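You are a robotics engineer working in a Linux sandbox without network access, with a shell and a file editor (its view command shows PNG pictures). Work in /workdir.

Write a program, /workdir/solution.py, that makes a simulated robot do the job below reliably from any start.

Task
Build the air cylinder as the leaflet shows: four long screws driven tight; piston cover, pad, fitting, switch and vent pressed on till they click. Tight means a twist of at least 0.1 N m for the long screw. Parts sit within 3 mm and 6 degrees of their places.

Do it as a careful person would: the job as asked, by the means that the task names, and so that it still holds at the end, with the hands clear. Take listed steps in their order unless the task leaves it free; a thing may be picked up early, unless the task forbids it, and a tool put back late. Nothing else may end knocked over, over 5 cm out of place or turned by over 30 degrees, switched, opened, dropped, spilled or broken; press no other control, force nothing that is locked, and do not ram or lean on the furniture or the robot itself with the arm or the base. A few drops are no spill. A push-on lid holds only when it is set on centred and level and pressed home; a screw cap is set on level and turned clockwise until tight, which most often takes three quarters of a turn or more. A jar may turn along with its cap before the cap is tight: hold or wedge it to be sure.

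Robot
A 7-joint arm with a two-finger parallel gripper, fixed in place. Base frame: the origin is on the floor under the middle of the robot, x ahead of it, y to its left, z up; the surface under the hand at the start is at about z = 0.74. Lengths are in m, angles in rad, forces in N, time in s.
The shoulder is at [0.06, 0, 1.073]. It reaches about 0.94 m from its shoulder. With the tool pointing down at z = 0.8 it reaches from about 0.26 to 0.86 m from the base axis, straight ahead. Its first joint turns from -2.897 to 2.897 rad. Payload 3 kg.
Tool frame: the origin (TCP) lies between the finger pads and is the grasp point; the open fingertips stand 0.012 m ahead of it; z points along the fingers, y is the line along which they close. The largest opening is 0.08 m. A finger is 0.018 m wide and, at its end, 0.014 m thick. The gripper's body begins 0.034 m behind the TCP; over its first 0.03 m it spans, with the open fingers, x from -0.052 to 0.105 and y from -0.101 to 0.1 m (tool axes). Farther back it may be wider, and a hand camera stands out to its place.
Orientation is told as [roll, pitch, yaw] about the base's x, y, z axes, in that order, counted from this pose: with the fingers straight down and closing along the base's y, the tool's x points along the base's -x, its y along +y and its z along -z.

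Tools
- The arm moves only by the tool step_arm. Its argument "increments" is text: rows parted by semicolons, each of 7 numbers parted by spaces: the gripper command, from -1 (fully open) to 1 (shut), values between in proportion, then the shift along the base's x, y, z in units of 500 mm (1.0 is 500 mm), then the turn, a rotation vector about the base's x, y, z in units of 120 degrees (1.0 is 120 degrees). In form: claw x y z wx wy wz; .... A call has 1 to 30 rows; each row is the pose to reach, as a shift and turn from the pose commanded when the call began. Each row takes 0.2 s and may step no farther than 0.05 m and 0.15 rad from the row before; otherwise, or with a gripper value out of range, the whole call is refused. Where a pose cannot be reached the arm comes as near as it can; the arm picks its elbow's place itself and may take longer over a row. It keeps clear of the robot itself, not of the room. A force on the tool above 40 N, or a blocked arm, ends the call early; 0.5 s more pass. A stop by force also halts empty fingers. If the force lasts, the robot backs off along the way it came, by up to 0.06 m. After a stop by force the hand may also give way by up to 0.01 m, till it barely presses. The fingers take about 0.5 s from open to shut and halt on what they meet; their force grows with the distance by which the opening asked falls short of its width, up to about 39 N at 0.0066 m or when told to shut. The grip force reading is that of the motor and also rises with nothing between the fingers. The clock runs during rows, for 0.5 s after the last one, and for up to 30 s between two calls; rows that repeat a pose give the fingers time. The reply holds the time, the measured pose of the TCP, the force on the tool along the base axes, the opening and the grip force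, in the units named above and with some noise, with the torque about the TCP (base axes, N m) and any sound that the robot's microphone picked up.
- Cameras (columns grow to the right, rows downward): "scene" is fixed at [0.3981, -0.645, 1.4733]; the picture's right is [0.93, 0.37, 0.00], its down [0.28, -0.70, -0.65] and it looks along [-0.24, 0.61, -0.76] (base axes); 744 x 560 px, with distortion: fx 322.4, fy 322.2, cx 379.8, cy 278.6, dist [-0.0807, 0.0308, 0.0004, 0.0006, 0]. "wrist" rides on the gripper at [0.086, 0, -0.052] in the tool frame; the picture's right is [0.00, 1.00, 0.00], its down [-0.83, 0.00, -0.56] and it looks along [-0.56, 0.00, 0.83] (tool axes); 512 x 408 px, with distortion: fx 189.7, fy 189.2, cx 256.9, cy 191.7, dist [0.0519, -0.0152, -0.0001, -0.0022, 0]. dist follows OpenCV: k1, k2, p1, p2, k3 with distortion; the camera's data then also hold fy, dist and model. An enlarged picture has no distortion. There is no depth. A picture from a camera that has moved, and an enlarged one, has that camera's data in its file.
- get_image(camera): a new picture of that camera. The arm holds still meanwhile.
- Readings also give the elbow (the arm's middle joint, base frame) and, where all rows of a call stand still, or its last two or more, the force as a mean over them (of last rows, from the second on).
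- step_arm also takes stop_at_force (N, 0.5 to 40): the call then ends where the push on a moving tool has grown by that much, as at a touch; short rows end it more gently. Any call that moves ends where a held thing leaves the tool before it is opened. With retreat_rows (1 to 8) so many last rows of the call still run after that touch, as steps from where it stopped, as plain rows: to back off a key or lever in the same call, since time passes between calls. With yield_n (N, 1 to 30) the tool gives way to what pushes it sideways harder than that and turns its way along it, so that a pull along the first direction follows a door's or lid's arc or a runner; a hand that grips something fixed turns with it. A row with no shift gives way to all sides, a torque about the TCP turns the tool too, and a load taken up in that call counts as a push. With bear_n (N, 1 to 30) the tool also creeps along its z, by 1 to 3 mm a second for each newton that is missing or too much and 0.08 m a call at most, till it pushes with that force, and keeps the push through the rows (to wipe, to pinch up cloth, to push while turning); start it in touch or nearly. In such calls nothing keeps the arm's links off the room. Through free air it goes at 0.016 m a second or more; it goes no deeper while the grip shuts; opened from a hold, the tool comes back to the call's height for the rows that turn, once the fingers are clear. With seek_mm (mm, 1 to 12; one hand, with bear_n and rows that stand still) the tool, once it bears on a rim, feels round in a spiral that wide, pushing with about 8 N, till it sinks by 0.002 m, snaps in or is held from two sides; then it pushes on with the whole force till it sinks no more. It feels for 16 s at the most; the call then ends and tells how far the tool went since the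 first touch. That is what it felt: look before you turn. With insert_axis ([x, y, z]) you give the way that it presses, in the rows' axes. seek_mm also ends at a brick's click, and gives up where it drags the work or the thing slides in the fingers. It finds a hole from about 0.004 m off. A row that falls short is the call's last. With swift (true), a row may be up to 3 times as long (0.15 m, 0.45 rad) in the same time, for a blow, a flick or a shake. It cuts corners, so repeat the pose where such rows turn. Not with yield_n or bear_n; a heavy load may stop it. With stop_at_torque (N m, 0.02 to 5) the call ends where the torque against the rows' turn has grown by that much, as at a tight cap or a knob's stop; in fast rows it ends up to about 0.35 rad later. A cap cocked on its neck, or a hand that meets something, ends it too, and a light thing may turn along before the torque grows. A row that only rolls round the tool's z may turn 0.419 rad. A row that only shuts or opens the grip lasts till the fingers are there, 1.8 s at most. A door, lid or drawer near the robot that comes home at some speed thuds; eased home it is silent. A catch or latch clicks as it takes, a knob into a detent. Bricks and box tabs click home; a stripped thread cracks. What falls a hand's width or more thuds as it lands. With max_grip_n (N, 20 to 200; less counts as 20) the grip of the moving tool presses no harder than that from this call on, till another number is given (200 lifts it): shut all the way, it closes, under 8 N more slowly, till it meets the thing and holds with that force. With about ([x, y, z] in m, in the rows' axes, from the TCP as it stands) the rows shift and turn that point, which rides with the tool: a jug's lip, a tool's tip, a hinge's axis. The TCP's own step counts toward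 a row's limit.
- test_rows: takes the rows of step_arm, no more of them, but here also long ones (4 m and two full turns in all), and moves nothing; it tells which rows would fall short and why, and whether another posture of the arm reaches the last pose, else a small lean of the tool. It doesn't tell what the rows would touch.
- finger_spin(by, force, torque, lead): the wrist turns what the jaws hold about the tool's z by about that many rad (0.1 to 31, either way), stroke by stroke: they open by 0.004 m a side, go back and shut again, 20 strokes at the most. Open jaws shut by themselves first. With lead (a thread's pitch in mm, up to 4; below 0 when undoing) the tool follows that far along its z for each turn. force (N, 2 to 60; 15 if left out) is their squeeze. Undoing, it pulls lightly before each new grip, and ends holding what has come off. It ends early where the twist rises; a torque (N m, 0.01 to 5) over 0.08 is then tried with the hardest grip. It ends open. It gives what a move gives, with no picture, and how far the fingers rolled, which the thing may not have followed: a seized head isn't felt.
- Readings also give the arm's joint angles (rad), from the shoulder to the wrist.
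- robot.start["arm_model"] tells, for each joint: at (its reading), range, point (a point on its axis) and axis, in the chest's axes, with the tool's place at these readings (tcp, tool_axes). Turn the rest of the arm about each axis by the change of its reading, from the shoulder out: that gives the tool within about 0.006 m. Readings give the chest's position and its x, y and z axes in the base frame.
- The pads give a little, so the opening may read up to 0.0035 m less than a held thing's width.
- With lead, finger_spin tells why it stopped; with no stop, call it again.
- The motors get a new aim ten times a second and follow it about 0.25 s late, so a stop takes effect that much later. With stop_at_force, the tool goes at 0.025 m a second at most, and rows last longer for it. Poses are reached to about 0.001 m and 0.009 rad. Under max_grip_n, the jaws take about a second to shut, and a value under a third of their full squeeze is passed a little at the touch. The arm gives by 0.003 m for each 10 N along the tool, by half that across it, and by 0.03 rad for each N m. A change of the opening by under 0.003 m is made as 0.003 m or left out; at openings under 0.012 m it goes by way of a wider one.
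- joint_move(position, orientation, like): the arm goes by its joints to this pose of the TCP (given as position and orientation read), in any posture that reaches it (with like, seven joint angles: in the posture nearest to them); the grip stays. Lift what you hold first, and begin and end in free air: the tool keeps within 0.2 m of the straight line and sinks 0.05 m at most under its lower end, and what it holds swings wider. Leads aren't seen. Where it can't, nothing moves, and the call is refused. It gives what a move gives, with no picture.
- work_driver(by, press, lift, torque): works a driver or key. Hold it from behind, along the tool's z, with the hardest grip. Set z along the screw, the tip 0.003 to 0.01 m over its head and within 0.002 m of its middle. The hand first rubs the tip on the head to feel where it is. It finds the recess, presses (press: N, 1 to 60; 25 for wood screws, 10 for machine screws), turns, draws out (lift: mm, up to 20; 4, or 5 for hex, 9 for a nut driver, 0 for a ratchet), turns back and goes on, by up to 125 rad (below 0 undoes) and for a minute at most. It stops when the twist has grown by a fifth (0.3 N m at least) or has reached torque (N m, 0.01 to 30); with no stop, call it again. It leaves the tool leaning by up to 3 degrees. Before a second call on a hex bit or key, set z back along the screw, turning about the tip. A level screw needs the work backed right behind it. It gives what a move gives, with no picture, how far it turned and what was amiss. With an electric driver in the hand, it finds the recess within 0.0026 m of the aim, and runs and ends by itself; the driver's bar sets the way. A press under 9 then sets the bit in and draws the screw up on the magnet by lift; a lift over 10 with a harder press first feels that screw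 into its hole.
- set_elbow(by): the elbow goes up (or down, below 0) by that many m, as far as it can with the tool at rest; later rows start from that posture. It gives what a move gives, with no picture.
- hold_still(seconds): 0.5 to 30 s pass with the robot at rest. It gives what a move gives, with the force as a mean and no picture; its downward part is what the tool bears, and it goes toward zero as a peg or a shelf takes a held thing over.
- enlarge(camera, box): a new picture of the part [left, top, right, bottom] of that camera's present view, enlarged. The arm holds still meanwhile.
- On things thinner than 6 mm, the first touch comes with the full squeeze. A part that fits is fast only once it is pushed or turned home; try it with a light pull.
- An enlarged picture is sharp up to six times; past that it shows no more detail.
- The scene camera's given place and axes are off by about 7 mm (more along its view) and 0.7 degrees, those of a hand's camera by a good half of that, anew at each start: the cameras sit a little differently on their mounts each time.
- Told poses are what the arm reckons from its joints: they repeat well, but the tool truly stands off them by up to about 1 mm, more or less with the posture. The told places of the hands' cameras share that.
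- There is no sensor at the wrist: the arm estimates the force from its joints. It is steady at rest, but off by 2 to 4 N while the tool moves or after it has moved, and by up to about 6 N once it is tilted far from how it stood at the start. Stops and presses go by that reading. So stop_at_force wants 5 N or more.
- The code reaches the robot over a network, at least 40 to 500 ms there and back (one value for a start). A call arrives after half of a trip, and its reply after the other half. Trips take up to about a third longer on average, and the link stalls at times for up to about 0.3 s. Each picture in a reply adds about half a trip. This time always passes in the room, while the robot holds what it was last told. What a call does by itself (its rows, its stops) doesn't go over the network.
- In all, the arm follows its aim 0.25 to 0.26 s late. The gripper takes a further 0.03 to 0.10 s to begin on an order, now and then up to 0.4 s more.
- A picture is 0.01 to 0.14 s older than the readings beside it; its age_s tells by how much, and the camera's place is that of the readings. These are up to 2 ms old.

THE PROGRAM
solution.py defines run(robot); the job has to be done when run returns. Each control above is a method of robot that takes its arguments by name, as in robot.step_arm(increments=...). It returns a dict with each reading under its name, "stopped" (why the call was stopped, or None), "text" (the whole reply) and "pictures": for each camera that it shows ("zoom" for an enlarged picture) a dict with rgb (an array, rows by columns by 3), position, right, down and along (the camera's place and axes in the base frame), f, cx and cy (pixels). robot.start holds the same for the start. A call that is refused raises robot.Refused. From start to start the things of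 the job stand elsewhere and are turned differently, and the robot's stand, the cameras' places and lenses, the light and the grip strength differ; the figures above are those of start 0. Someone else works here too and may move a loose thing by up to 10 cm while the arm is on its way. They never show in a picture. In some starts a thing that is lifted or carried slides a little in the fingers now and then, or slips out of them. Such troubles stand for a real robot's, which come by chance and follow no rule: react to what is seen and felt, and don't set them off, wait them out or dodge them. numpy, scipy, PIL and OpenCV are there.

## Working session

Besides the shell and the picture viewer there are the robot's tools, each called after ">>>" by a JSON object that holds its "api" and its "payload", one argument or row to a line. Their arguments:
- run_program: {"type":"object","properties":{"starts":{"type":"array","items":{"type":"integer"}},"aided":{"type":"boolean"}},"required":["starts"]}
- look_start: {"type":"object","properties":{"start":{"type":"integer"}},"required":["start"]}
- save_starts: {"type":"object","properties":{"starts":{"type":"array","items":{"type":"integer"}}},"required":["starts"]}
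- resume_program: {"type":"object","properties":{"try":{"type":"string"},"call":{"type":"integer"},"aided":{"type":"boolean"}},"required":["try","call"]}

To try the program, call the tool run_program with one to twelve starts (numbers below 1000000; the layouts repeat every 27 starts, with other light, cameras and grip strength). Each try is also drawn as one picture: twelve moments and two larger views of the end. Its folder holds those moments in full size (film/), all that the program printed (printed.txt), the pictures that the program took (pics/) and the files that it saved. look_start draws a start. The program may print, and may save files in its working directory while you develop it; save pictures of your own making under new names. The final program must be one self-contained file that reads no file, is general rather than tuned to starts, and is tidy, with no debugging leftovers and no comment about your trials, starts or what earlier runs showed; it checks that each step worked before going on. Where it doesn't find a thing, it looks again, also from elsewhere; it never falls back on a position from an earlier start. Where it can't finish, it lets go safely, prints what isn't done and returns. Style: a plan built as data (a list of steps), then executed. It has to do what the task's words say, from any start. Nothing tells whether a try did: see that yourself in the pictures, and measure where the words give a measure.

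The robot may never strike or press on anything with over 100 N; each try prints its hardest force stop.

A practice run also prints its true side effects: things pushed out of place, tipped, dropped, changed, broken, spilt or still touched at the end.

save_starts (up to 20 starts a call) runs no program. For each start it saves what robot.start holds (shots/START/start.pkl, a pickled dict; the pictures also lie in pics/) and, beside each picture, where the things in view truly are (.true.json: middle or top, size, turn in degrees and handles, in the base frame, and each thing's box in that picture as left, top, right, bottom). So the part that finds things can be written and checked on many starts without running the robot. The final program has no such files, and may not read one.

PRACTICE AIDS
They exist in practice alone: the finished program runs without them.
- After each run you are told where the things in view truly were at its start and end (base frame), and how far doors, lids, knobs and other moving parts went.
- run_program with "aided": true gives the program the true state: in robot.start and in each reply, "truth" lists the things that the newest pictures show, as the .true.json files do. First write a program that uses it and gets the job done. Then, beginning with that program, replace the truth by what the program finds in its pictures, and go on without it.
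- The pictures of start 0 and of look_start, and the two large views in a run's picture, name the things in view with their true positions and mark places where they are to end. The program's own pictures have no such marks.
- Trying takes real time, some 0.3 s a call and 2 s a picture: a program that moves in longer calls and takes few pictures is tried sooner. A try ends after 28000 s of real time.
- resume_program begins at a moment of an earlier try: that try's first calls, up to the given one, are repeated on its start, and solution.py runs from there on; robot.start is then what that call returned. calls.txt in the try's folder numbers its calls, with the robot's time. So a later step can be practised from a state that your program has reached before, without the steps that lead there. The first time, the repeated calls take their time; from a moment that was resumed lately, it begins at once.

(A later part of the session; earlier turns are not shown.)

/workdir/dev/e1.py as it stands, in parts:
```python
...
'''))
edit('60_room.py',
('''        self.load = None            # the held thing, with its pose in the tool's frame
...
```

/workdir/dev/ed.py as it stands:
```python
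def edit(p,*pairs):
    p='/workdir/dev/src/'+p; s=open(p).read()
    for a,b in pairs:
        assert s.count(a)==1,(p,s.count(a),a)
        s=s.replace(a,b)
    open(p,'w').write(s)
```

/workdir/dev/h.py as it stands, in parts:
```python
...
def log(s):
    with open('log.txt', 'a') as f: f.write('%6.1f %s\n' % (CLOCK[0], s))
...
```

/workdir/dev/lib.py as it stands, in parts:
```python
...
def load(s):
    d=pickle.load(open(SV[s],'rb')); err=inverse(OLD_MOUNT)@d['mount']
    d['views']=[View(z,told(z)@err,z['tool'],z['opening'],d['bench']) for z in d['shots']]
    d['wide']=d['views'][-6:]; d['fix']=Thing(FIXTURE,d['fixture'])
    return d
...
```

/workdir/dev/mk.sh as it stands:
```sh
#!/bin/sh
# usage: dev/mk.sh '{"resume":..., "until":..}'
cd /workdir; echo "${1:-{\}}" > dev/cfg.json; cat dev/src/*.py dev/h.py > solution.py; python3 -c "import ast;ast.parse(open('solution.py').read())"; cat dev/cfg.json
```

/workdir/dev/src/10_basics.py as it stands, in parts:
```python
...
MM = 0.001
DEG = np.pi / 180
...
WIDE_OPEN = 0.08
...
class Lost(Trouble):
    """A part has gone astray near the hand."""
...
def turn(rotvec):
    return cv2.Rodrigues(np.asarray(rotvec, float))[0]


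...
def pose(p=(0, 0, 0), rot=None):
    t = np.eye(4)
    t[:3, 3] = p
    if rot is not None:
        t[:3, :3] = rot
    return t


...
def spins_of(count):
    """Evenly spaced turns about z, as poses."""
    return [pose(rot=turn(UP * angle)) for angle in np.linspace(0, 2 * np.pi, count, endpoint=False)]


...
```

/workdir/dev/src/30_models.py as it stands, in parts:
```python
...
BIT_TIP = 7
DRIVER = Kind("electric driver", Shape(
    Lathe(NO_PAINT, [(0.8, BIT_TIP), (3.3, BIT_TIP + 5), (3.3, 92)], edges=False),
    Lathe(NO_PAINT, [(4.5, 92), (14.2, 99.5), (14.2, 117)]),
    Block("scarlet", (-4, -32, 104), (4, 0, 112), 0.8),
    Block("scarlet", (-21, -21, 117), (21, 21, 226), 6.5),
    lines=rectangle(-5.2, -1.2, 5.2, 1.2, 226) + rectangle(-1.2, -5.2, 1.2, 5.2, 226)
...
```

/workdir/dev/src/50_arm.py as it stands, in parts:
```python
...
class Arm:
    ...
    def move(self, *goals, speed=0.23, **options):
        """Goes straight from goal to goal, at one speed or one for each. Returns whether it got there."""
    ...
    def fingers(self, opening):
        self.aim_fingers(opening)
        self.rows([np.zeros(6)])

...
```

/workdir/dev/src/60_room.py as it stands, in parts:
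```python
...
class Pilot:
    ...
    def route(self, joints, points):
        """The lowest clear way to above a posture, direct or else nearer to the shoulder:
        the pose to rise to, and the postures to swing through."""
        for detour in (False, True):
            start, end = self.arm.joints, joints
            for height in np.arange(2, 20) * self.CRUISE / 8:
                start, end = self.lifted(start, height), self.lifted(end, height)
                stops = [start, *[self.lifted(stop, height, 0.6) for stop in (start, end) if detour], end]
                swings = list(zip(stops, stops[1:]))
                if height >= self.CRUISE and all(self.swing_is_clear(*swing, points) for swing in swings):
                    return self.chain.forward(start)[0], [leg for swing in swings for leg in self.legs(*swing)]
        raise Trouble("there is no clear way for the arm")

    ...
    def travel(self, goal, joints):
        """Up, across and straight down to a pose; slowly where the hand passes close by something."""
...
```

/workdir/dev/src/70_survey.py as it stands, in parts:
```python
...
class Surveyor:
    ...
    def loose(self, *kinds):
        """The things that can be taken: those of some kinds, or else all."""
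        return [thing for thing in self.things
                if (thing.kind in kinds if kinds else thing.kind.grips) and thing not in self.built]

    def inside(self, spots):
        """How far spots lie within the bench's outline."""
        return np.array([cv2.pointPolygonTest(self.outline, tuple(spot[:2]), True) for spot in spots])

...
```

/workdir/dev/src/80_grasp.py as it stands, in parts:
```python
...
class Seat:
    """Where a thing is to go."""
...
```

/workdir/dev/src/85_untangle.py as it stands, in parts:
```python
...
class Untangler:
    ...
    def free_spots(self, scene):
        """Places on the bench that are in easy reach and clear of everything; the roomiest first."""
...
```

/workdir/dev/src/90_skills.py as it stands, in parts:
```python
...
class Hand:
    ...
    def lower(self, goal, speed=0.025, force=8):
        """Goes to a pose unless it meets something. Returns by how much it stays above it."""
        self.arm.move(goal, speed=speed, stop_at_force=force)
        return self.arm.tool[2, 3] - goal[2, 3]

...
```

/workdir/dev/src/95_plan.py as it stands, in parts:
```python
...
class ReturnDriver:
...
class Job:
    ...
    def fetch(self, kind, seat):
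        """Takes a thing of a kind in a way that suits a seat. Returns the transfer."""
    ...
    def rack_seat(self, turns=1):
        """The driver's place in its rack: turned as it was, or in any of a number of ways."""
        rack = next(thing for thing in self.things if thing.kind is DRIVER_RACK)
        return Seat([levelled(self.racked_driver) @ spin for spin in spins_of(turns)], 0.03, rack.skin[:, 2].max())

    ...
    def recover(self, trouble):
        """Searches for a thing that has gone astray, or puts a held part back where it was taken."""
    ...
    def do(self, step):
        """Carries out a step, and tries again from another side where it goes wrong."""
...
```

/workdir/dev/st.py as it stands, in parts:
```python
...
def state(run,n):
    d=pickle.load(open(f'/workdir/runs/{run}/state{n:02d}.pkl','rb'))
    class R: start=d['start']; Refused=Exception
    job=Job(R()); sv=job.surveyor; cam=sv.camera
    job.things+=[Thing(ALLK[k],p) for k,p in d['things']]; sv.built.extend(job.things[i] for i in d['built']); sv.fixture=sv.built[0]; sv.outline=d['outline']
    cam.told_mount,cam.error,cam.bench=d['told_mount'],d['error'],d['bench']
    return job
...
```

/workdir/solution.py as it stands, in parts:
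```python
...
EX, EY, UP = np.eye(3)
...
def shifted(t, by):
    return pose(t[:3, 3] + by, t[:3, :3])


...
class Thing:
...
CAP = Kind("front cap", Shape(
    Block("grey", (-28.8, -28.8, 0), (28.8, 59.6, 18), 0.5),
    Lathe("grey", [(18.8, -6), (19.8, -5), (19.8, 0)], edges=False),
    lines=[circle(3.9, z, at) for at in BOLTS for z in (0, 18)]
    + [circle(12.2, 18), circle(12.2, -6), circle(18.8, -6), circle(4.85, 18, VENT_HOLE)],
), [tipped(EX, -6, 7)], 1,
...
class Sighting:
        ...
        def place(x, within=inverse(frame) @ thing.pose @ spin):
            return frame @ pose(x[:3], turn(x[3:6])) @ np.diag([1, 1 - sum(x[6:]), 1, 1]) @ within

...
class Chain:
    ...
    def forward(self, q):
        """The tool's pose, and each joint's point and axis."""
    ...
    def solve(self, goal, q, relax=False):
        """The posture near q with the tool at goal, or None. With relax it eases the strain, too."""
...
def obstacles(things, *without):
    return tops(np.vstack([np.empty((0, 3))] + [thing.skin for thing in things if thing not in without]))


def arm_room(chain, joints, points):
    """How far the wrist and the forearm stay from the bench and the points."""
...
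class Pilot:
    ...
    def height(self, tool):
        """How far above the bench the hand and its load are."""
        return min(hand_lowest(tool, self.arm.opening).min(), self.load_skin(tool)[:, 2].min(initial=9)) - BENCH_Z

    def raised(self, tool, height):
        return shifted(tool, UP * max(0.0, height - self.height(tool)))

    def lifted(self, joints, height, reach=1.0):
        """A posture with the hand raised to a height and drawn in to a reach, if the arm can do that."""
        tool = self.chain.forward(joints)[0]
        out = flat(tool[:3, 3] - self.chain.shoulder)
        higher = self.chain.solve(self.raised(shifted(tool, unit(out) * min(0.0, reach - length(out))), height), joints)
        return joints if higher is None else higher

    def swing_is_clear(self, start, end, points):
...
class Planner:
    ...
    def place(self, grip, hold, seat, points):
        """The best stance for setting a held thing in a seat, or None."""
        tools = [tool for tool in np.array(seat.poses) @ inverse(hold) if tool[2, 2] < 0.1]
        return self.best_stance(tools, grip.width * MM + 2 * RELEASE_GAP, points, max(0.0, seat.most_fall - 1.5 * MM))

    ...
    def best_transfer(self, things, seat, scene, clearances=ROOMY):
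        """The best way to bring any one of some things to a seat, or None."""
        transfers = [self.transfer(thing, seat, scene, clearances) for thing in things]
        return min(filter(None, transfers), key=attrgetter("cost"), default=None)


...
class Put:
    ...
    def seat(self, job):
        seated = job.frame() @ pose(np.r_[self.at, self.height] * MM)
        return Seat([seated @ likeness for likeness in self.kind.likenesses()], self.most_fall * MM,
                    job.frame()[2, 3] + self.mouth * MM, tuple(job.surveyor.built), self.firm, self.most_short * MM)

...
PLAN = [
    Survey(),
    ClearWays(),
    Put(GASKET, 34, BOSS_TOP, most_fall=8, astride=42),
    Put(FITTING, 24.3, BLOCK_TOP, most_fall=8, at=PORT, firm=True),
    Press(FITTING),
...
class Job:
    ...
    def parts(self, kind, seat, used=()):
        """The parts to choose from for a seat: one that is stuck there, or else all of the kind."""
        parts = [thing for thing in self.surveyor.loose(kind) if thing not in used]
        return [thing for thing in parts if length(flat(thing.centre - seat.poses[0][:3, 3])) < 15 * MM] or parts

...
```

```bash
cd /workdir; cp dev/final_049.py solution.py; awk '/STATE 16/,/STATE 17/' runs/050_start283/log.txt | grep -v "confirm\|holds" | cut -c1-170 | head -90; grep -n -B6 -A6 "above 40\|40 N" runs/050_start302/log.txt | cut -c1-170 | head -40; grep -n "stopped=" runs/050_start302/log.txt | grep -v "changed by" | cut -c1-200
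```

```text
 392.4 == STATE 16 call 239 real 609: put the front cap in its place
 392.4 rehearsed front cap cost=[2.55 1.72]
 392.4 plan front cap cost=[2.55 1.72] fall=0.49 tilt=[35.00 35.00]
 403.6 grip front cap short=0.14 opening=57.70 width=57.60
 405.9 TROUBLE there is no clear way for the arm 
 413.4 rehearsed front cap cost=[2.55 1.72]
 413.4 plan front cap cost=[2.55 1.72] fall=0.49 tilt=[35.00 35.00]
 424.3 grip front cap short=0.31 opening=57.70 width=57.60
 426.7 TROUBLE there is no clear way for the arm 
 434.0 rehearsed front cap cost=[2.44 1.70]
 434.0 plan front cap cost=[2.44 1.70] fall=0.49 tilt=[35.00 35.00]
 445.6 grip front cap short=-0.37 opening=57.70 width=57.60
 447.9 TROUBLE there is no clear way for the arm 
 455.2 rehearsed front cap cost=[2.66 1.62]
 455.2 plan front cap cost=[2.66 1.62] fall=0.49 tilt=[35.00 35.00]
 466.9 grip front cap short=-0.09 opening=57.70 width=57.60
 469.2 TROUBLE there is no clear way for the arm 
 476.6 rehearsed front cap cost=[2.55 1.72]
 476.6 plan front cap cost=[2.55 1.72] fall=0.49 tilt=[35.00 35.00]
 488.3 grip front cap short=-0.24 opening=57.70 width=57.60
 490.6 TROUBLE there is no clear way for the arm 
 498.1 rehearsed front cap cost=[2.35 1.59]
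 498.1 plan front cap cost=[2.35 1.59] fall=0.49 tilt=[35.00 35.00]
 509.3 grip front cap short=-0.04 opening=57.70 width=57.60
 511.8 TROUBLE there is no clear way for the arm 
 519.0 rehearsed front cap cost=[2.61 1.51]
 519.0 plan front cap cost=[2.61 1.51] fall=0.49 tilt=[35.00 35.00]
 529.9 grip front cap short=-0.41 opening=57.70 width=57.60
 532.2 TROUBLE there is no clear way for the arm 
 539.4 rehearsed front cap cost=[2.50 1.75]
 539.4 plan front cap cost=[2.50 1.75] fall=0.49 tilt=[35.00 35.00]
 550.8 grip front cap short=0.50 opening=57.70 width=57.60
 553.1 TROUBLE there is no clear way for the arm 
 560.6 rehearsed front cap cost=[2.40 1.76]
 560.6 plan front cap cost=[2.40 1.76] fall=0.00 tilt=[30.00 30.00]
 571.9 grip front cap short=-0.07 opening=57.70 width=57.60
 584.5 aim support=0.62 moved=[0.43 0.28 0.55] turned=0.27 shift=[0.00 0.00 0.00] #54
 588.9 aim support=0.65 moved=[0.40 0.25 0.75] turned=0.83 shift=[0.22 -0.78 -0.38] #55
 591.9 lowered short=0.56 fall=0.00 force=[0.70 1.50 0.90]
 595.0 locate front cap score=0.80 off=[0.59 0.12 0.61] lean=0.56 yaw=-0.10 shift=[-0.06 -0.43 -0.21] #56
 595.0 == STATE 17 call 371 real 909: put the long screw in its place
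107: 213.8    step_arm: stopped=None F=[-5.40 -2.90 23.60] heard=snap
127: 252.1    step_arm: stopped=None F=[-5.90 -3.00 20.00] heard=snap
172: 336.1    step_arm: stopped=None F=[-0.20 0.40 1.80] heard=thud
190: 382.9    step_arm: stopped=None F=[0.70 0.30 0.50] heard=thud
324: 671.1    step_arm: stopped=None F=[-0.10 0.80 -2.80] out of reach, approached as far as the arm can=row 8 (row 8: the arm is stretched; short by 0.029 m and 0.0 rad)
329: 688.8    step_arm: stopped=stopped in row 8: it sank and bears again, or is held from t F=[0.10 0.80 -0.70] the tool went since the first touch=[0.0006, 0.0006, -0.0069]
330: 691.1    step_arm: stopped=None F=[-0.20 -1.40 14.90] heard=click
339: 722.2    step_arm: stopped=None F=[2.20 2.50 5.30] the tool went since the first touch=[0.0002, -0.0035, -0.0069] heard=click
349: 745.2    step_arm: stopped=stopped in row 8: it sank and bears again, or is held from t F=[-0.40 -1.50 -0.50] the tool went since the first touch=[-0.001, -0.0002, -0.009] heard=click
357: 768.9    step_arm: stopped=stopped in row 8: the force on the tool passed its limit at  F=[-1.00 -1.80 -1.40] the tool went since the first touch=[-0.0006, 0.0038, -0.007]
358: 771.2    step_arm: stopped=None F=[-1.70 0.10 14.30] heard=click
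411: 887.5    step_arm: stopped=None F=[-4.40 -1.30 24.10] heard=snap
430: 938.2    step_arm: stopped=None F=[-2.50 -3.30 17.10] heard=snap
```

```bash
cd /workdir; cat dev/src/50_arm.py | sed -n 1,175p; cat dev/st.py | head -50; sed -n 315,365p runs/050_start302/log.txt | cut -c1-220
```

```text
# ---------------------------------------------------------------- the arm

class Chain:
    """The arm's kinematics."""

    def __init__(self, start):
        model = start["arm_model"]
        chest = pose(start["chest position"], np.array(start["chest axes"]).T)
        self.at = np.array(model["at"])
        self.low, self.high = np.array(model["range"]).T + [[0.04], [-0.04]]
        self.low[3] = 0.5
        self.points = apply(chest, model["point"])
        self.axes = unit(np.array(model["axis"]) @ chest[:3, :3].T)
        self.tool = chest @ pose(model["tcp"], Rotation.from_matrix(np.array(model["tool_axes"]).T).as_matrix())
        self.shoulder = self.points[0]

    def forward(self, q):
        """The tool's pose, and each joint's point and axis."""
        rot, shift = np.eye(3), np.zeros(3)
        points, axes = np.empty((7, 3)), np.empty((7, 3))
        for k in range(7):
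            points[k], axes[k] = rot @ self.points[k] + shift, rot @ self.axes[k]
            rot = rot @ turn(self.axes[k] * (q[k] - self.at[k]))
            shift = points[k] - rot @ self.points[k]
        return pose(shift, rot) @ self.tool, points, axes

    def balls(self, q):
        """Balls that hold the wrist and the forearm: their centres and radii."""
        _, points, axes = self.forward(q)
        wrist, fore, side, motor = points[4], axes[4], axes[5], points[6] - 0.107 * axes[6]
        balls = [(motor, 0.052), (motor - 0.04 * axes[6], 0.052), ((motor + wrist) / 2, 0.055), (wrist, 0.062),
                 (wrist + 0.07 * side, 0.062), (wrist + 0.08 * side - 0.08 * fore, 0.05),
                 (wrist + 0.06 * side - 0.16 * fore, 0.05), (wrist - 0.25 * fore, 0.075), (points[3], 0.1)]
        return np.array([centre for centre, _ in balls]), np.array([radius for _, radius in balls])

    def strain(self, q):
        """How awkward a posture is: joints near their ends, the elbow or wrist swung out."""
        share = (2 * q - self.low - self.high) / (self.high - self.low)
        return (share ** 8).sum(-1) + 0.15 * q[..., 2] ** 2 + 0.03 * q[..., 4] ** 2

    def solve(self, goal, q, relax=False):
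        """The posture near q with the tool at goal, or None. With relax it eases the strain, too."""
        q = np.array(q, float)
        for k in range(50):
            tool, points, axes = self.forward(q)
            error = np.r_[goal[:3, 3] - tool[:3, 3], 0.3 * rotvec_of(goal[:3, :3] @ tool[:3, :3].T)]
            easing = relax and k < 25
            if length(error) < 2e-4 and not easing:
                return q
            jacobian = np.hstack([np.cross(axes, tool[:3, 3] - points), 0.3 * axes]).T
            pull = -0.3 * (self.strain(q + 1e-4 * np.eye(7)) - self.strain(q)) / 1e-4 if easing else np.zeros(7)
            for _ in range(2):
                step = pull + jacobian.T @ np.linalg.solve(jacobian @ jacobian.T + 1e-4 * np.eye(6),
                                                           error - jacobian @ pull)
                stuck = ((q <= self.low) & (step < 0)) | ((q >= self.high) & (step > 0))
                if not stuck.any():
                    break
                jacobian[:, stuck], pull[stuck] = 0, 0
            q = np.clip(q + step / max(1, np.abs(step).max() / 0.4), self.low, self.high)
        return None

    def may_reach(self, goal):
        return length(goal[:3, 3] - 0.21 * goal[:3, 2] - self.shoulder) < 0.81

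    def postures(self, goal):
        """Postures with the tool at goal, the easiest first."""
        if not self.may_reach(goal):
            return []
        found = []
        for roll in (0.0,) if goal[2, 2] < -0.9 else (0.0, -1.4, 1.4):
            seed = np.array([heading(goal[:3, 3] - 0.2 * goal[:3, 2] - self.shoulder), 0.3, 0, 1.9, roll, 1.0, 0])
            tool = self.forward(seed)[0]
            across = tool[:3, :3].T @ turn_between(goal[:3, 2], tool[:3, 2]) @ goal[:3, 0]
            middle = (self.low[6] + self.high[6]) / 2
            seed[6] = np.clip(middle + wrap(heading(across) - middle), self.low[6], self.high[6])
            q = self.solve(goal, seed, relax=True)
            if q is not None and all(length(q - other) > 0.3 for other in found):
                found.append(q)
        return sorted(found, key=self.strain)


class Arm:
    """Moves the tool and keeps the latest readings."""

    def __init__(self, robot):
        self.robot = robot
        self.chain = Chain(robot.start)
        self.claw = -1.0
        self.offset = np.zeros(3)
        self.sounds = ""            # what the microphone has picked up since this was last emptied
        self.read(robot.start)

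    def read(self, reply):
        rot = Rotation.from_euler("xyz", reply["orientation"]).as_matrix() @ TOOL_DOWN
        self.tool = pose(reply["position"] - self.offset, rot)
        self.joints = np.array(reply["joint angles"])
        self.opening = reply["gripper_width"]
        self.force, self.twist = np.array(reply["ft_force"]), reply["moment"][2]
        self.stopped = reply.get("stopped")
        self.sounds += f" {reply.get('heard', '')}"

    def rows(self, steps, **options):
        """One call of step_arm; the steps are shifts and turns from the pose at its start."""
        scaled = np.array(steps) / np.repeat([0.5, 120 * DEG], 3)
        text = "; ".join(" ".join(f"{value:.6f}" for value in [self.claw, *row]) for row in scaled)
        self.read(self.robot.step_arm(increments=text, **options))

    def move(self, *goals, speed=0.23, **options):
        """Goes straight from goal to goal, at one speed or one for each. Returns whether it got there."""
        path = [self.tool]
        for goal, pace in zip(goals, np.broadcast_to(speed, len(goals))):
            start = path[-1]
            count = max(length(goal[:3, 3] - start[:3, 3]) / (0.2 * pace),
                        length(rotvec_of(goal[:3, :3] @ start[:3, :3].T)) / 0.13)
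            path += [blend(start, goal, share) for share in np.linspace(0, 1, int(count + 1.98))[1:]]
        for first in range(1, len(path), 30):
            self.rows([np.r_[t[:3, 3] - self.tool[:3, 3], rotvec_of(t[:3, :3] @ self.tool[:3, :3].T)]
                       for t in path[first:first + 30]], **options)
            if self.stopped:
                return False
        return True

    def swing(self, goal, joints):
        """Goes to a pose by the joints or, if the robot refuses that, by rows along the same way."""
        angles = Rotation.from_matrix(goal[:3, :3] @ TOOL_DOWN).as_euler("xyz")
        try:
            self.read(self.robot.joint_move(position=goal[:3, 3].tolist(), orientation=angles.tolist(),
                                            like=joints.tolist()))
        except self.robot.Refused:
            self.move(*[self.chain.forward(q)[0] for q in np.linspace(self.joints, joints, 6)[1:]])
        return not self.stopped

    def aim_fingers(self, opening):
        """Sets the opening that the fingers take with the next move."""
        self.claw = 1 - 2 * min(opening, WIDE_OPEN) / WIDE_OPEN

    def fingers(self, opening):
        self.aim_fingers(opening)
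        self.rows([np.zeros(6)])

    def bear_down(self, force, **options):
        """Creeps straight down till the tool pushes with a force, and keeps that up for a while."""
        self.rows([np.zeros(6)] * 8, bear_n=force, insert_axis=[0, 0, -1], **options)


def told_pose(picture):
    axes = np.stack([picture["right"], picture["down"], picture["along"]], 1)
    return pose(picture["position"], Rotation.from_matrix(axes).as_matrix())


class Camera:
    """The wrist camera."""
    PITCH = 34.16 * DEG
    AXES = turn(-EY * PITCH) @ turn(UP * np.pi / 2)

    def __init__(self, arm):
        self.arm = arm
        self.lens = arm.robot.start["pictures"]["wrist"]
        self.told_mount = pose(apply(inverse(arm.tool), self.lens["position"]), self.AXES)
        self.error = pose()         # where the camera truly is, seen from where it is told to be
        self.bench = None
        self.pairs = []             # readings of the tool, each with the camera's told pose

    @property
    def mount(self):
        return self.told_mount @ self.error

    def box(self, points):
        """The part of the picture that holds the points."""
        lens = self.lens
        size = np.array(lens["rgb"].shape[1::-1])
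        seen = apply(inverse(self.arm.tool @ self.mount), points)
        rays = np.clip(seen[:, :2] / np.maximum(seen[:, 2:], 1e-3), -1.3, 1.3)
        matrix = np.array([[lens["f"], 0, lens["cx"]], [0, lens.get("fy", lens["f"]), lens["cy"]], [0, 0, 1]])
"""offline loader of saved states, and a top-down plot"""
from lib import *
def state(run,n):
    d=pickle.load(open(f'/workdir/runs/{run}/state{n:02d}.pkl','rb'))
    class R: start=d['start']; Refused=Exception
    job=Job(R()); sv=job.surveyor; cam=sv.camera
    job.things+=[Thing(ALLK[k],p) for k,p in d['things']]; sv.built.extend(job.things[i] for i in d['built']); sv.fixture=sv.built[0]; sv.outline=d['outline']
    cam.told_mount,cam.error,cam.bench=d['told_mount'],d['error'],d['bench']
    return job
def plot(job,centre=None,span=0.7,extra=(),f='/workdir/dev/show.png'):
    F=job.surveyor.fixture.pose; B=inverse(F); c=np.array([0,.08,0]) if centre is None else apply(B,centre)
    W=1200; s=W/(2*span); H=700; im=np.full((H,W,3),255,np.uint8)
    px=lambda P:np.c_[W/2+(apply(B,P)[:,0]-c[0])*s,H/2-(apply(B,P)[:,1]-c[1])*s].astype(int)
    pts=np.vstack([t.skin for t in job.things]+list(extra)); o=np.argsort(pts[:,2]); pts=pts[o]
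    col=cv2.applyColorMap(np.clip((pts[:,2]-BENCH_Z)/0.12*255,0,255).astype(np.uint8)[:,None],cv2.COLORMAP_JET)[:,0]
    for p,k in zip(px(pts),col): cv2.circle(im,tuple(p),max(1,int(s*0.002)),tuple(map(int,k)),-1)
    for t in job.things: cv2.putText(im,t.kind.name,tuple(px(t.centre[None])[0]),0,.45,(0,0,0),1)
    cv2.polylines(im,[px(np.c_[job.surveyor.outline,np.full(len(job.surveyor.outline),BENCH_Z)])],True,(0,0,0))
    cv2.circle(im,tuple(px(job.arm.chain.shoulder[None])[0]),8,(0,0,255),-1)
    for r in (.3,.75,.85): cv2.circle(im,tuple(px(job.arm.chain.shoulder[None])[0]),int(r*s),(150,150,255),1)
    cv2.imwrite(f,im)
import json
from PIL import Image
def zoom(run,n,job,opening=0.08):
    z=json.load(open(f'/workdir/runs/{run}/pics/{n:03d}_zoom.json')); z['rgb']=np.array(Image.open(f'/workdir/runs/{run}/pics/{n:03d}_zoom.png').convert('RGB'))
    cam=job.surveyor.camera; t=told_pose(z)
    return View(z,t@cam.error,t@inverse(cam.told_mount),opening,cam.bench)
def zooms(run): return sorted(int(os.path.basename(f)[:3]) for f in glob.glob(f'/workdir/runs/{run}/pics/*_zoom.png'))
import os
 654.4 lowered short=-1.17 fall=19.10 force=[-0.80 -1.10 -0.30]
 657.0 locate long screw score=0.52 off=[-0.04 0.02 -0.18] lean=0.25 yaw=0.00 shift=[0.02 -0.24 0.18] #68
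 657.0 == STATE 21 call 392 real 1027: drive a long screw tight
 657.0 rehearsed electric driver cost=[0.22 0.02]
 657.0 plan electric driver cost=[0.22 0.02] fall=0.00 tilt=[-5.00 -5.00]
 661.1   confirm electric driver score=0.41 shift=[-0.21 -0.17 -0.03]
 661.1   confirm wiper score=0.45 shift=[-0.25 0.12 0.00]
 663.1   confirm electric driver score=0.46 shift=[0.18 -0.01 -0.80] #69
 668.7 grip electric driver short=-0.82 opening=41.80 width=42.00
 671.1    step_arm: stopped=None F=[-0.10 0.80 -2.80] out of reach, approached as far as the arm can=row 8 (row 8: the arm is stretched; short by 0.029 m and 0.0 rad)
 674.8   holds fits=[0.49 0.47 0.46 0.44 0.39 0.36]
 674.8 aim support=0.49 moved=[-0.18 -0.13 -0.79] turned=0.10 shift=[0.17 0.06 0.05] #70
 678.4   holds fits=[0.50 0.48 0.47 0.42 0.41 0.33]
 678.4 aim support=0.50 moved=[0.01 -0.12 -0.90] turned=0.12 shift=[0.39 0.03 -0.08] #71
 688.8    step_arm: stopped=stopped in row 8: it sank and bears again, or is held from t F=[0.10 0.80 -0.70] the tool went since the first touch=[0.0006, 0.0006, -0.0069]
 691.1    step_arm: stopped=None F=[-0.20 -1.40 14.90] heard=click
 691.1 draw out twist=0.45 force=[-0.20 -1.40 14.90] z=1099.40
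 692.1 draw out twist=0.03 force=[0.30 -0.40 16.40] z=1099.40
 695.0 driven tip=[0.82 0.01 131.62]
 695.0 == STATE 22 call 411 real 1136: drive a long screw tight
 698.1   holds fits=[0.49 0.48 0.46 0.41 0.39 0.36]
 698.1 aim support=0.49 moved=[-0.02 -0.08 -0.87] turned=0.06 shift=[0.01 0.03 0.01] #72
 701.7   holds fits=[0.50 0.48 0.46 0.41 0.41 0.39]
 701.7 aim support=0.50 moved=[-0.01 -0.11 -0.74] turned=0.08 shift=[0.21 -0.24 0.11] #73
 722.2    step_arm: stopped=None F=[2.20 2.50 5.30] the tool went since the first touch=[0.0002, -0.0035, -0.0069] heard=click
 722.2 draw out twist=0.53 force=[2.20 2.50 5.30] z=1099.60
 723.1 draw out twist=0.16 force=[1.50 3.80 6.10] z=1099.60
 724.1 draw out twist=0.14 force=[-0.40 3.00 6.40] z=1099.40
 727.0 driven tip=[0.62 0.60 131.70]
 727.0 == STATE 23 call 424 real 1289: drive a long screw tight
 731.3   holds fits=[0.50 0.47 0.46 0.44 0.39 0.41]
 731.3 aim support=0.50 moved=[-0.28 -0.06 -0.84] turned=0.16 shift=[-0.18 -0.05 -0.06] #74
 734.7   holds fits=[0.50 0.48 0.46 0.44 0.40 0.37]
 734.7 aim support=0.50 moved=[-0.24 -0.03 -0.86] turned=0.13 shift=[-0.18 0.22 0.11] #75
 745.2    step_arm: stopped=stopped in row 8: it sank and bears again, or is held from t F=[-0.40 -1.50 -0.50] the tool went since the first touch=[-0.001, -0.0002, -0.009] heard=click
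 745.2 draw out twist=0.15 force=[-0.40 -1.50 -0.50] z=1099.60
 748.1 driven tip=[0.01 0.03 131.82]
 748.1 == STATE 24 call 436 real 1362: drive a long screw tight
 751.2   holds fits=[0.47 0.46 0.43 0.39 0.36 0.37]
 751.2 aim support=0.47 moved=[-0.49 -0.08 -0.82] turned=0.20 shift=[-0.20 0.05 -0.03] #76
 754.6   holds fits=[0.50 0.48 0.45 0.41 0.40 0.37]
 754.6 aim support=0.50 moved=[-0.50 -0.10 -0.83] turned=0.13 shift=[-0.08 0.17 0.05] #77
 768.9    step_arm: stopped=stopped in row 8: the force on the tool passed its limit at  F=[-1.00 -1.80 -1.40] the tool went since the first touch=[-0.0006, 0.0038, -0.007]
 771.2    step_arm: stopped=None F=[-1.70 0.10 14.30] heard=click
 771.2 draw out twist=0.53 force=[-1.70 0.10 14.30] z=1099.50
 772.2 draw out twist=0.09 force=[-0.10 -1.10 14.00] z=1099.50
 775.1 driven tip=[0.12 -0.51 131.75]
 775.1 == STATE 25 call 449 real 1475: put the electric driver back in its rack
 781.3   holds fits=[0.47 0.46 0.44 0.39 0.33 0.34]
 781.3 aim support=0.47 moved=[-0.46 -0.07 -0.78] turned=0.12 shift=[0.00 0.00 0.00] #78
 783.4   holds fits=[0.49 0.48 0.46 0.41 0.36 0.37]
```

```bash
cd /workdir/dev; export OMP_NUM_THREADS=1 OPENBLAS_NUM_THREADS=1; ./mk.sh '{}' >/dev/null; cat > k5.py <<'E'
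from c12 import *
job=state('050_start283',16); seat=PLAN[16].seat(job)
x=job.planner.best_transfer(job.parts(CAP,seat),seat,job.things)
print(x.pick.cost,x.place.cost,x.pick.joints.round(2),x.place.joints.round(2))
ch=job.arm.chain; P=job.pilot
print(ch.limits if hasattr(ch,'limits') else '')
job.things.remove(x.thing); P.load=Thing(CAP,x.grasp.hold); P.grip=x.grasp.grip; job.arm.opening=0.0577
job.arm.joints=ch.solve(P.raised(shifted(x.pick.tool,UP*0.03),0.2),x.pick.joints); print('start',job.arm.joints.round(2))
goal=shifted(x.place.tool,UP*0.075); there=ch.solve(goal,x.place.joints); print('there',there.round(2))
pts=obstacles(job.things)
start,end=job.arm.joints,there
for h in np.arange(2,20)*0.2/8:
    start,end=P.lifted(start,h),P.lifted(end,h)
    hs=[P.height(ch.forward(j)[0]) for j in np.linspace(start,end,9)]
    rs=[arm_room(ch,j,pts) for j in np.linspace(start,end,9)]
    print(round(h,3),np.round(hs,2),np.round(min(rs),3),P.swing_is_clear(start,end,pts))
print(start.round(2),end.round(2))
E
python3 k5.py; cp final_049.py ../solution.py
```

```text
2.554700730176262 1.7206219471904507 [ 0.78  0.44 -0.25  2.46 -1.48  0.47 -0.47] [-0.22  0.41  0.43  2.34 -1.21 -0.21 -2.54]

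start [ 0.78 -0.18 -0.2   2.63 -0.99  0.76 -1.1 ]
there [-0.96  0.45  1.24  2.42 -0.98  0.09 -2.84]
0.05 [0.2  0.18 0.15 0.12 0.1  0.1  0.11 0.15 0.21] 0.245 False
0.075 [0.2  0.18 0.15 0.12 0.1  0.1  0.11 0.15 0.21] 0.245 False
0.1 [0.2  0.18 0.15 0.12 0.1  0.1  0.11 0.15 0.21] 0.245 False
0.125 [0.2  0.18 0.15 0.12 0.1  0.1  0.11 0.15 0.21] 0.245 False
0.15 [0.2  0.18 0.15 0.12 0.1  0.1  0.11 0.15 0.21] 0.245 False
0.175 [0.2  0.18 0.15 0.12 0.1  0.1  0.11 0.15 0.21] 0.245 False
0.2 [0.2  0.18 0.15 0.12 0.1  0.1  0.11 0.15 0.21] 0.245 False
0.225 [0.23 0.2  0.17 0.14 0.11 0.1  0.11 0.16 0.23] 0.253 False
0.25 [0.25 0.22 0.19 0.15 0.11 0.1  0.12 0.17 0.25] 0.261 False
0.275 [0.27 0.24 0.2  0.16 0.12 0.1  0.12 0.18 0.28] 0.268 False
0.3 [0.3  0.27 0.22 0.17 0.12 0.11 0.13 0.2  0.3 ] 0.277 False
0.325 [0.32 0.29 0.24 0.18 0.13 0.11 0.14 0.21 0.33] 0.286 False
0.35 [0.35 0.31 0.25 0.19 0.14 0.12 0.15 0.23 0.35] 0.297 False
0.375 [0.37 0.33 0.27 0.21 0.15 0.13 0.16 0.25 0.38] 0.31 False
0.4 [0.4  0.36 0.29 0.22 0.16 0.14 0.18 0.27 0.4 ] 0.324 False
0.425 [0.42 0.38 0.31 0.24 0.18 0.16 0.19 0.29 0.43] 0.34 False
0.45 [0.45 0.4  0.33 0.26 0.2  0.18 0.21 0.31 0.45] 0.358 False
0.475 [0.47 0.43 0.36 0.28 0.22 0.2  0.24 0.33 0.48] 0.376 False
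[ 0.85 -0.49 -0.14  2.23 -0.69  1.35 -1.58] [-1.45  0.71  2.09  2.14 -0.67  0.83 -3.03]
```

```bash
cd /workdir; export OMP_NUM_THREADS=1 OPENBLAS_NUM_THREADS=1; grep -c "no clear way" runs/0{3[5-9],4,5}*/printed.txt | grep -v ":0"; cat runs/0{4,5}*/printed.txt | grep "While trying" | sed 's/.*: //' | sed -E 's/the (long screw|front cap|piston cover|electric driver|[a-z]+) (has|are|is|cannot|did|does)/X \2/; s/at the .*/at X/' | sort | uniq -c | sort -rn
python3 - <<'E'
import sys; sys.path.insert(0,'dev')
from ed import edit
edit('60_room.py',('''        """The lowest clear way to above a posture, direct or else nearer to the shoulder:
        the pose to rise to, and the postures to swing through."""
        for detour in (False, True):
''','''        """The lowest clear way to above a posture, direct or else by raised stops nearer to the shoulder:
        the pose to rise to, and the postures to swing through."""
        for shares in ([], [0, 1], [1 / 3, 2 / 3], np.linspace(0, 1, 6)):
'''),('''[self.lifted(stop, height, 0.6) for stop in (start, end) if detour], end]''','''[self.lifted(start + share * (end - start), height, 0.6) for share in shares], end]'''))
E
cd dev; ./mk.sh '{}' >/dev/null; cat >> k5.py <<'E'
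job.arm.tool=ch.forward(job.arm.joints)[0]
top,legs=P.route(there,pts); print(P.height(top))
for l in legs: print(l.round(2), ch.forward(l)[0][:3,3].round(3), round(P.height(ch.forward(l)[0]),3))
E
python3 k5.py | tail -6; cp final_049.py ../solution.py
```

```text
runs/044_start267/printed.txt:1
runs/049_start283/printed.txt:5
runs/050_start283/printed.txt:8
     57 things about X are not where they were.
     46 X cannot get at X
     23 X has gone astray.
     14 there is no clear way for the arm.
      5 X does not go in.
      2 the arm was stopped on its way (the held thing left the tool; the commanded pose is now the measured one).
      2 X is stuck above its seat.
      2 X is not to be made out in the fingers.
      2 X did not close on the gasket as they should.
[ 0.85 -0.49 -0.14  2.23 -0.69  1.35 -1.58] [-1.45  0.71  2.09  2.14 -0.67  0.83 -3.03]
0.3499987850226449
[ 0.07 -0.3   0.52  2.3  -0.53  1.11 -2.25] [0.494 0.198 1.122] 0.35
[-0.68  0.07  1.34  2.22 -0.58  1.2  -2.44] [0.492 0.228 1.007] 0.213
[-1.42  0.45  2.15  2.13 -0.63  1.29 -2.62] [0.5   0.242 1.14 ] 0.35
[-1.41  0.64  1.87  2.35 -0.79  0.51 -2.98] [0.569 0.243 1.112] 0.35
```

```bash
cd /workdir; dev/mk.sh '{"resume":"/workdir/runs/050_start283/state16.pkl","until":18}'
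```

```text
{"resume":"/workdir/runs/050_start283/state16.pkl","until":18}
```

>>> {"api": "resume_program", "payload": {
  "try": "050_start283",
  "call": 239
}}

```text
start 283: the program ran to its end; ended at 465 s after 44 calls; force stops 0; side effects: none; picture: runs/051_start283/film.png
truly, at the start (base frame, m): piston rod middle [0.293, 0.468, 0.818], turned 32.0 degrees; piston seal middle [0.537, 0.091, 0.744], turned 116.0 degrees; magnet ring middle [0.207, 0.54, 0.744], turned 31.0 degrees; piston seal middle [0.385, 0.362, 0.744], turned 58.0 degrees; return spring middle [0.219, 0.468, 0.76], turned -128.0 degrees; bumper ring middle [0.254, 0.377, 0.744], turned 121.0 degrees; barrel gasket middle [0.395, 0.246, 0.758], turned -55.0 degrees; cylinder barrel middle [0.67, 0.311, 0.79], turned -172.0 degrees; front cap middle [0.477, 0.171, 0.752], turned -130.0 degrees; rod bush middle [0.774, 0.151, 0.751], turned -40.0 degrees; wiper ring middle [0.84, -0.138, 0.744], turned 92.0 degrees; piston cover middle [0.363, 0.65, 0.744], turned -148.0 degrees; stopper pad middle [0.867, -0.214, 0.751], turned 110.0 degrees; air fitting middle [0.32, 0.594, 0.748], turned -167.0 degrees; vent filter middle [0.344, 0.448, 0.748], turned -139.0 degrees; piston switch middle [0.489, 0.425, 0.775], turned -58.0 degrees
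truly, at the end (base frame, m): piston rod middle [0.576, 0.251, 0.852], turned -2.0 degrees; barrel gasket middle [0.576, 0.251, 0.776], turned -61.0 degrees; cylinder barrel middle [0.576, 0.251, 0.828], turned 159.0 degrees; front cap middle [0.587, 0.262, 0.884], turned -46.0 degrees; rod bush middle [0.774, 0.151, 0.751], turned -40.0 degrees; wiper ring middle [0.84, -0.138, 0.744], turned 92.0 degrees; air fitting middle [0.613, 0.214, 0.781], turned -89.0 degrees; vent filter middle [0.344, 0.448, 0.748], turned -139.0 degrees; piston switch middle [0.541, 0.286, 0.787], turned 135.0 degrees; long screw middle [0.547, 0.251, 0.839], turned -1.0 degrees; long screw middle [0.737, 0.0, 0.815], turned -42.0 degrees; long screw middle [0.767, -0.026, 0.815], turned -42.0 degrees; long screw middle [0.797, -0.053, 0.815], turned -42.0 degrees; gasket rest middle [0.395, 0.246, 0.748], turned -55.0 degrees; cap rest middle [0.64, 0.081, 0.746], turned -45.0 degrees; leaflet middle [0.749, 0.461, 0.873], turned -48.0 degrees
real 734 s {'joint_move': [5.0, 20.0], 'enlarge': [10.0, 14.0], 'step_arm': [27.0, 102.0]} cpu 7
```

```bash
cd /workdir; grep -v "confirm\|holds" runs/051_start283/log.txt | cut -c1-170 | head -40; grep -A9 "^--- .* joint_move" runs/051_start283/replies.txt | grep "^---\|joint angles\|^position" | cut -c1-330 | sed -E 's/([0-9]\.[0-9]{3})[0-9]+/\1/g'; cp dev/final_049.py solution.py
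```

```text
   0.0 == STATE 16 call 239 real 590: put the front cap in its place
   0.0 rehearsed front cap cost=[2.55 1.72]
   0.0 plan front cap cost=[2.55 1.72] fall=0.49 tilt=[35.00 35.00]
 403.1 grip front cap short=-0.46 opening=57.70 width=57.60
 411.6    REFUSED joint_move: it found no way there; nothing moved
 413.7    REFUSED joint_move: it found no way there; nothing moved
 419.5 aim support=0.59 moved=[-0.26 0.09 0.11] turned=0.62 shift=[0.00 0.00 0.00] #2
 423.9 aim support=0.60 moved=[-0.01 -0.01 -0.12] turned=0.65 shift=[0.14 -1.16 0.12] #3
 426.9 lowered short=-0.31 fall=0.49 force=[-0.70 -0.20 -0.20]
 429.5 locate front cap score=0.75 off=[0.31 -0.98 0.58] lean=0.73 yaw=0.08 shift=[0.20 -0.45 -0.35] #4
 429.5 == STATE 17 call 261 real 643: put the long screw in its place
 429.5 rehearsed long screw cost=[0.03 1.18]
 429.5 plan long screw cost=[0.03 1.18] fall=19.10 tilt=[-0.00 -0.00]
 443.9 grip long screw short=0.58 opening=4.10 width=6.00
 450.4 aim support=0.58 moved=[-0.01 0.15 0.47] turned=0.16 shift=[0.31 0.14 0.45] #6
 453.4 aim support=0.62 moved=[0.11 0.16 0.47] turned=0.06 shift=[0.08 0.10 0.12] #7
 460.2 lowered short=0.50 fall=19.10 force=[1.30 0.40 2.00]
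 463.1 locate long screw score=0.85 off=[-0.02 -0.02 -0.09] lean=0.01 yaw=0.00 shift=[0.24 -0.09 -0.51] #8
 463.1 == STATE 18 call 280 real 731: end
--- 240 joint_move position=[0.457, 0.187, 0.954] orientation=[-4.254e-06, 0.610, 2.453] like=[0.783, -0.157, -0.206, 2.626, -1.006, 0.745, -1.084]
position: [0.456, 0.188, 0.954]
joint angles: [0.747, -0.159, -0.168, 2.63, -1.009, 0.74, -1.084]
--- 249 joint_move position=[0.490, 0.194, 1.096] orientation=[0.454, 0.395, -3.139] like=[0.056, -0.302, 0.522, 2.362, -0.517, 1.038, -2.221]
position: [0.491, 0.194, 1.095]
joint angles: [0.082, -0.298, 0.497, 2.363, -0.525, 1.04, -2.215]
--- 250 joint_move position=[0.484, 0.218, 0.980] orientation=[0.483, -8.261e-05, -2.900] like=[-0.709, 0.071, 1.340, 2.288, -0.578, 1.114, -2.411]
position: [0.484, 0.218, 0.981]
joint angles: [-0.604, 0.038, 1.229, 2.293, -0.545, 1.096, -2.435]
--- 262 joint_move position=[0.708, 0.026, 0.990] orientation=[8.616e-07, -3.213e-06, -0.221] like=[0.043, 0.379, -0.002, 1.762, 0.001, 0.998, 0.261]
position: [0.708, 0.026, 0.99]
joint angles: [0.049, 0.379, -0.009, 1.765, 0.003, 0.998, 0.258]
--- 271 joint_move position=[0.547, 0.250, 1.086] orientation=[3.783e-05, -6.711e-05, 0.524] like=[0.475, -0.008, -0.000, 2.037, -1.263e-05, 1.112, -0.049]
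position: [0.547, 0.250, 1.087]
joint angles: [0.419, -0.012, 0.056, 2.04, 0.003, 1.108, -0.051]
```

```bash
cd /workdir; grep "STATE 1 " runs/050_*/log.txt; sed -n 186,215p dev/src/30_models.py; cat > dev/xdrv.py <<'E'
d, = job.surveyor.loose(DRIVER)
tr = job.fetch(DRIVER, job.rack_seat())
pts = obstacles(job.things); best = None
for spot in job.untangler.free_spots(job.things):
    for a in np.arange(0, 360, 30) * DEG:
        u = turn(UP * a)[:, 0]; line = np.array([spot + u * s for s in np.linspace(-0.12, 0.12, 9)])
        room = min(cKDTree(pts[:, :2]).query(line[:, :2])[0].min(), job.surveyor.inside(line).min() - 0.02)
        tip = line[0] + UP * 0.004
        P = pose(tip, turn(np.cross(UP, u) * 25 * DEG)) @ pose(-UP * BIT_TIP * MM)
        if best is None or room > best[0]:
            st = job.planner.place(job.pilot.grip, job.pilot.load.pose, Seat([P @ s for s in spins_of(12)], 0.004), pts)
            if st: best = room, st, spot
log('room %s spot %s' % (best[0], best[2])); st = best[1]
job.pilot.travel(shifted(st.tool, UP * 0.03), st.joints); job.hand.lower(st.tool)
job.arm.fingers(WIDE_OPEN); job.pilot.load = None
job.arm.move(shifted(job.arm.tool, UP * 0.1))
job.recover(Lost(DRIVER))
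job.do(ReturnDriver())
E
dev/mk.sh '{"resume":"/workdir/runs/050_start279/state01.pkl","until":1,"exec":"/workdir/dev/xdrv.py"}'
```

```text
runs/050_start279/log.txt:  31.5 == STATE 1 call 22 real 90: move aside the parts that would be hard to get at
runs/050_start283/log.txt:  31.9 == STATE 1 call 24 real 85: move aside the parts that would be hard to get at
runs/050_start302/log.txt:  31.1 == STATE 1 call 22 real 80: move aside the parts that would be hard to get at
    LEAFLET: [(LEAFLET, pose([0, 0.301, 0], turn(EX * -120 * DEG)))],
    DRIVER_RACK: [(DRIVER, pose([-0.0425, 0, 0])), (HAND_DRIVER, pose([0.0425, 0, 0]))],
    SCREW_RACK: [(SCREW, pose([x, 0, 0.008])) for x in (-0.06, -0.02, 0.02, 0.06)],
    SWITCH_RACK: [(SWITCH, pose([0.075, 0, 0.008]))],
    GASKET_HOLDER: [(GASKET, standing(16))],
    CAP_HOLDER: [],
}


@lru_cache
def fingers_shape(opening_mm):
    """The fingers in the tool's frame."""
    gap = opening_mm / 2
    return Shape(*[Block("black", (-x, side * (gap + y0), z0), (x, side * (gap + y1), z1)) for side in (-1, 1)
                   for x, y0, y1, z0, z1 in [(9, 0, 14, -6, 12), (10, 4, 20, -20, -6), (11, 4, 27, -35, -20)]])


PALM = Shape(Block("white", (-23, -104, -50), (23, 104, -34)), Block("white", (-28, -104, -70), (28, 104, -50)),
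             Block("white", (-32, -104, -104), (32, 104, -70)), Block("black", (-53, -16, -77), (-23, 16, -34)))
WRIST = Shape(Block("black", (23, -7, -92), (75, 7, -55)), Block("black", (68, -16, -70), (91, 16, -34)),
              Block("black", (91, -16, -66), (98, 16, -38)), Block("black", (98, -16, -62), (105, 16, -46)),
              Block("white", (-45, -45, -170), (45, 45, -104)), Block("white", (-33, -95, -152), (33, 95, -104)))


@lru_cache
def hand_kind(opening_mm):
    """What the wrist camera can see of the hand."""
    return Kind("hand", Shape(*fingers_shape(opening_mm).solids, *PALM.solids), [])


{"resume":"/workdir/runs/050_start279/state01.pkl","until":1,"exec":"/workdir/dev/xdrv.py"}
```

>>> {"api": "resume_program", "payload": {
  "try": "050_start279",
  "call": 22
}}

```text
start 279: the program ran to its end; ended at 122 s after 55 calls; force stops 0; side effects: none; picture: runs/052_start279/film.png
truly, at the start (base frame, m): piston rod middle [0.298, 0.433, 0.818], turned 166.0 degrees; piston seal middle [0.398, 0.182, 0.744], turned 67.0 degrees; magnet ring middle [0.119, 0.405, 0.744], turned 49.0 degrees; piston seal middle [0.187, 0.375, 0.744], turned 19.0 degrees; return spring middle [0.101, 0.475, 0.76], turned -69.0 degrees; bumper ring middle [0.48, 0.423, 0.744], turned 97.0 degrees; barrel gasket middle [0.299, 0.318, 0.758], turned -43.0 degrees; cylinder barrel middle [0.542, 0.382, 0.79], turned -153.0 degrees; front cap middle [0.437, 0.176, 0.753], turned 57.0 degrees; rod bush middle [0.653, 0.255, 0.751], turned -155.0 degrees; wiper ring middle [0.808, -0.132, 0.744], turned -72.0 degrees; piston cover middle [0.086, 0.551, 0.744], turned 71.0 degrees; stopper pad middle [0.618, -0.026, 0.751], turned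 -132.0 degrees; air fitting middle [0.174, 0.518, 0.748], turned 14.0 degrees; vent filter middle [0.203, 0.642, 0.748], turned 133.0 degrees; piston switch middle [0.38, 0.491, 0.775], turned -38.0 degrees
truly, at the end (base frame, m): piston rod middle [0.298, 0.433, 0.818], turned 166.0 degrees; piston seal middle [0.398, 0.182, 0.744], turned 67.0 degrees; magnet ring middle [0.119, 0.405, 0.744], turned 49.0 degrees; piston seal middle [0.187, 0.375, 0.744], turned 19.0 degrees; return spring middle [0.101, 0.475, 0.76], turned -69.0 degrees; bumper ring middle [0.48, 0.423, 0.744], turned 97.0 degrees; barrel gasket middle [0.299, 0.318, 0.758], turned -43.0 degrees; cylinder barrel middle [0.542, 0.382, 0.79], turned -153.0 degrees; front cap middle [0.437, 0.176, 0.753], turned 57.0 degrees; rod bush middle [0.653, 0.255, 0.751], turned -155.0 degrees; wiper ring middle [0.808, -0.132, 0.744], turned -72.0 degrees; piston cover middle [0.086, 0.551, 0.744], turned 71.0 degrees; stopper pad middle [0.618, -0.026, 0.751], turned -132.0 degrees; air fitting middle [0.174, 0.518, 0.748], turned 14.0 degrees; vent filter middle [0.203, 0.642, 0.748], turned 133.0 degrees; piston switch middle [0.38, 0.491, 0.775], turned -38.0 degrees
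real 251 s {'joint_move': [8.0, 48.0], 'enlarge': [14.0, 24.0], 'step_arm': [33.0, 125.0]} cpu 8
```

```bash
cd /workdir; grep -v "holds" runs/052_start279/log.txt | cut -c1-170 | head -60; cp dev/final_049.py solution.py
```

```text
   0.0 rehearsed electric driver cost=[0.10 0.10]
   0.0 plan electric driver cost=[0.10 0.10] fall=0.00 tilt=[0.00 0.00]
  35.2   confirm electric driver score=0.53 shift=[-1.49 -0.61 -0.04]
  35.2   confirm bush score=0.48 shift=[-0.34 -0.28 -0.00]
  37.7   confirm electric driver score=0.55 shift=[0.28 0.44 -0.67] #1
  43.2 grip electric driver short=-0.51 opening=41.90 width=42.00
  45.5 room 0.03152249742334623 spot [0.25023416 0.69440212 0.74      ]
  54.6    step_arm: stopped=None F=[0.50 0.50 -1.30] heard=click
  57.7   found electric driver score=0.37 at=[145.77 732.99 761.48]
  57.7 rehearsed electric driver cost=[1.24 0.30]
  57.7 plan electric driver cost=[1.24 0.30] fall=0.00 tilt=[20.21 -70.00]
  65.0   confirm piston cover score=0.53 shift=[0.39 0.09 -0.00]
  65.0   confirm vent score=0.48 shift=[0.21 -0.55 0.00]
  65.0   confirm fitting score=0.43 shift=[0.23 -0.21 0.77]
  65.0   confirm electric driver score=0.40 shift=[0.16 -0.46 0.11]
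  67.4   confirm electric driver score=0.41 shift=[0.17 0.26 0.89] #2
  72.7 grip electric driver short=0.50 opening=41.90 width=42.00
  82.8 aim support=0.41 moved=[0.22 0.23 0.46] turned=0.18 shift=[0.00 0.00 0.00] #3
  84.8 aim support=0.39 moved=[0.06 0.33 0.78] turned=0.12 shift=[0.00 0.00 0.00] #4
  89.6 lowered short=0.58 fall=0.00 force=[-0.10 -0.90 -1.10]
  92.7   confirm electric driver score=0.33 shift=[-0.67 -0.47 -0.30]
  92.7 rehearsed electric driver cost=[0.10 0.11]
  92.7 plan electric driver cost=[0.10 0.11] fall=0.00 tilt=[-0.00 -0.00]
  97.0   confirm bush score=0.49 shift=[0.37 0.24 -0.00]
  97.0   confirm electric driver score=0.47 shift=[0.51 -0.08 -0.01]
  98.8   confirm electric driver score=0.45 shift=[0.18 0.30 0.13] #5
 104.2 grip electric driver short=0.07 opening=41.90 width=42.00
 111.2 aim support=0.46 moved=[-0.18 0.17 0.23] turned=0.47 shift=[0.00 0.00 0.00] #6
 113.2 aim support=0.48 moved=[-0.29 0.17 -0.11] turned=1.09 shift=[0.00 0.00 0.00] #7
 118.0 lowered short=0.02 fall=0.00 force=[2.10 0.20 -3.10]
 120.6   confirm electric driver score=0.46 shift=[-0.33 0.52 0.05]
 120.6 == STATE 1 call 76 real 249: end
```

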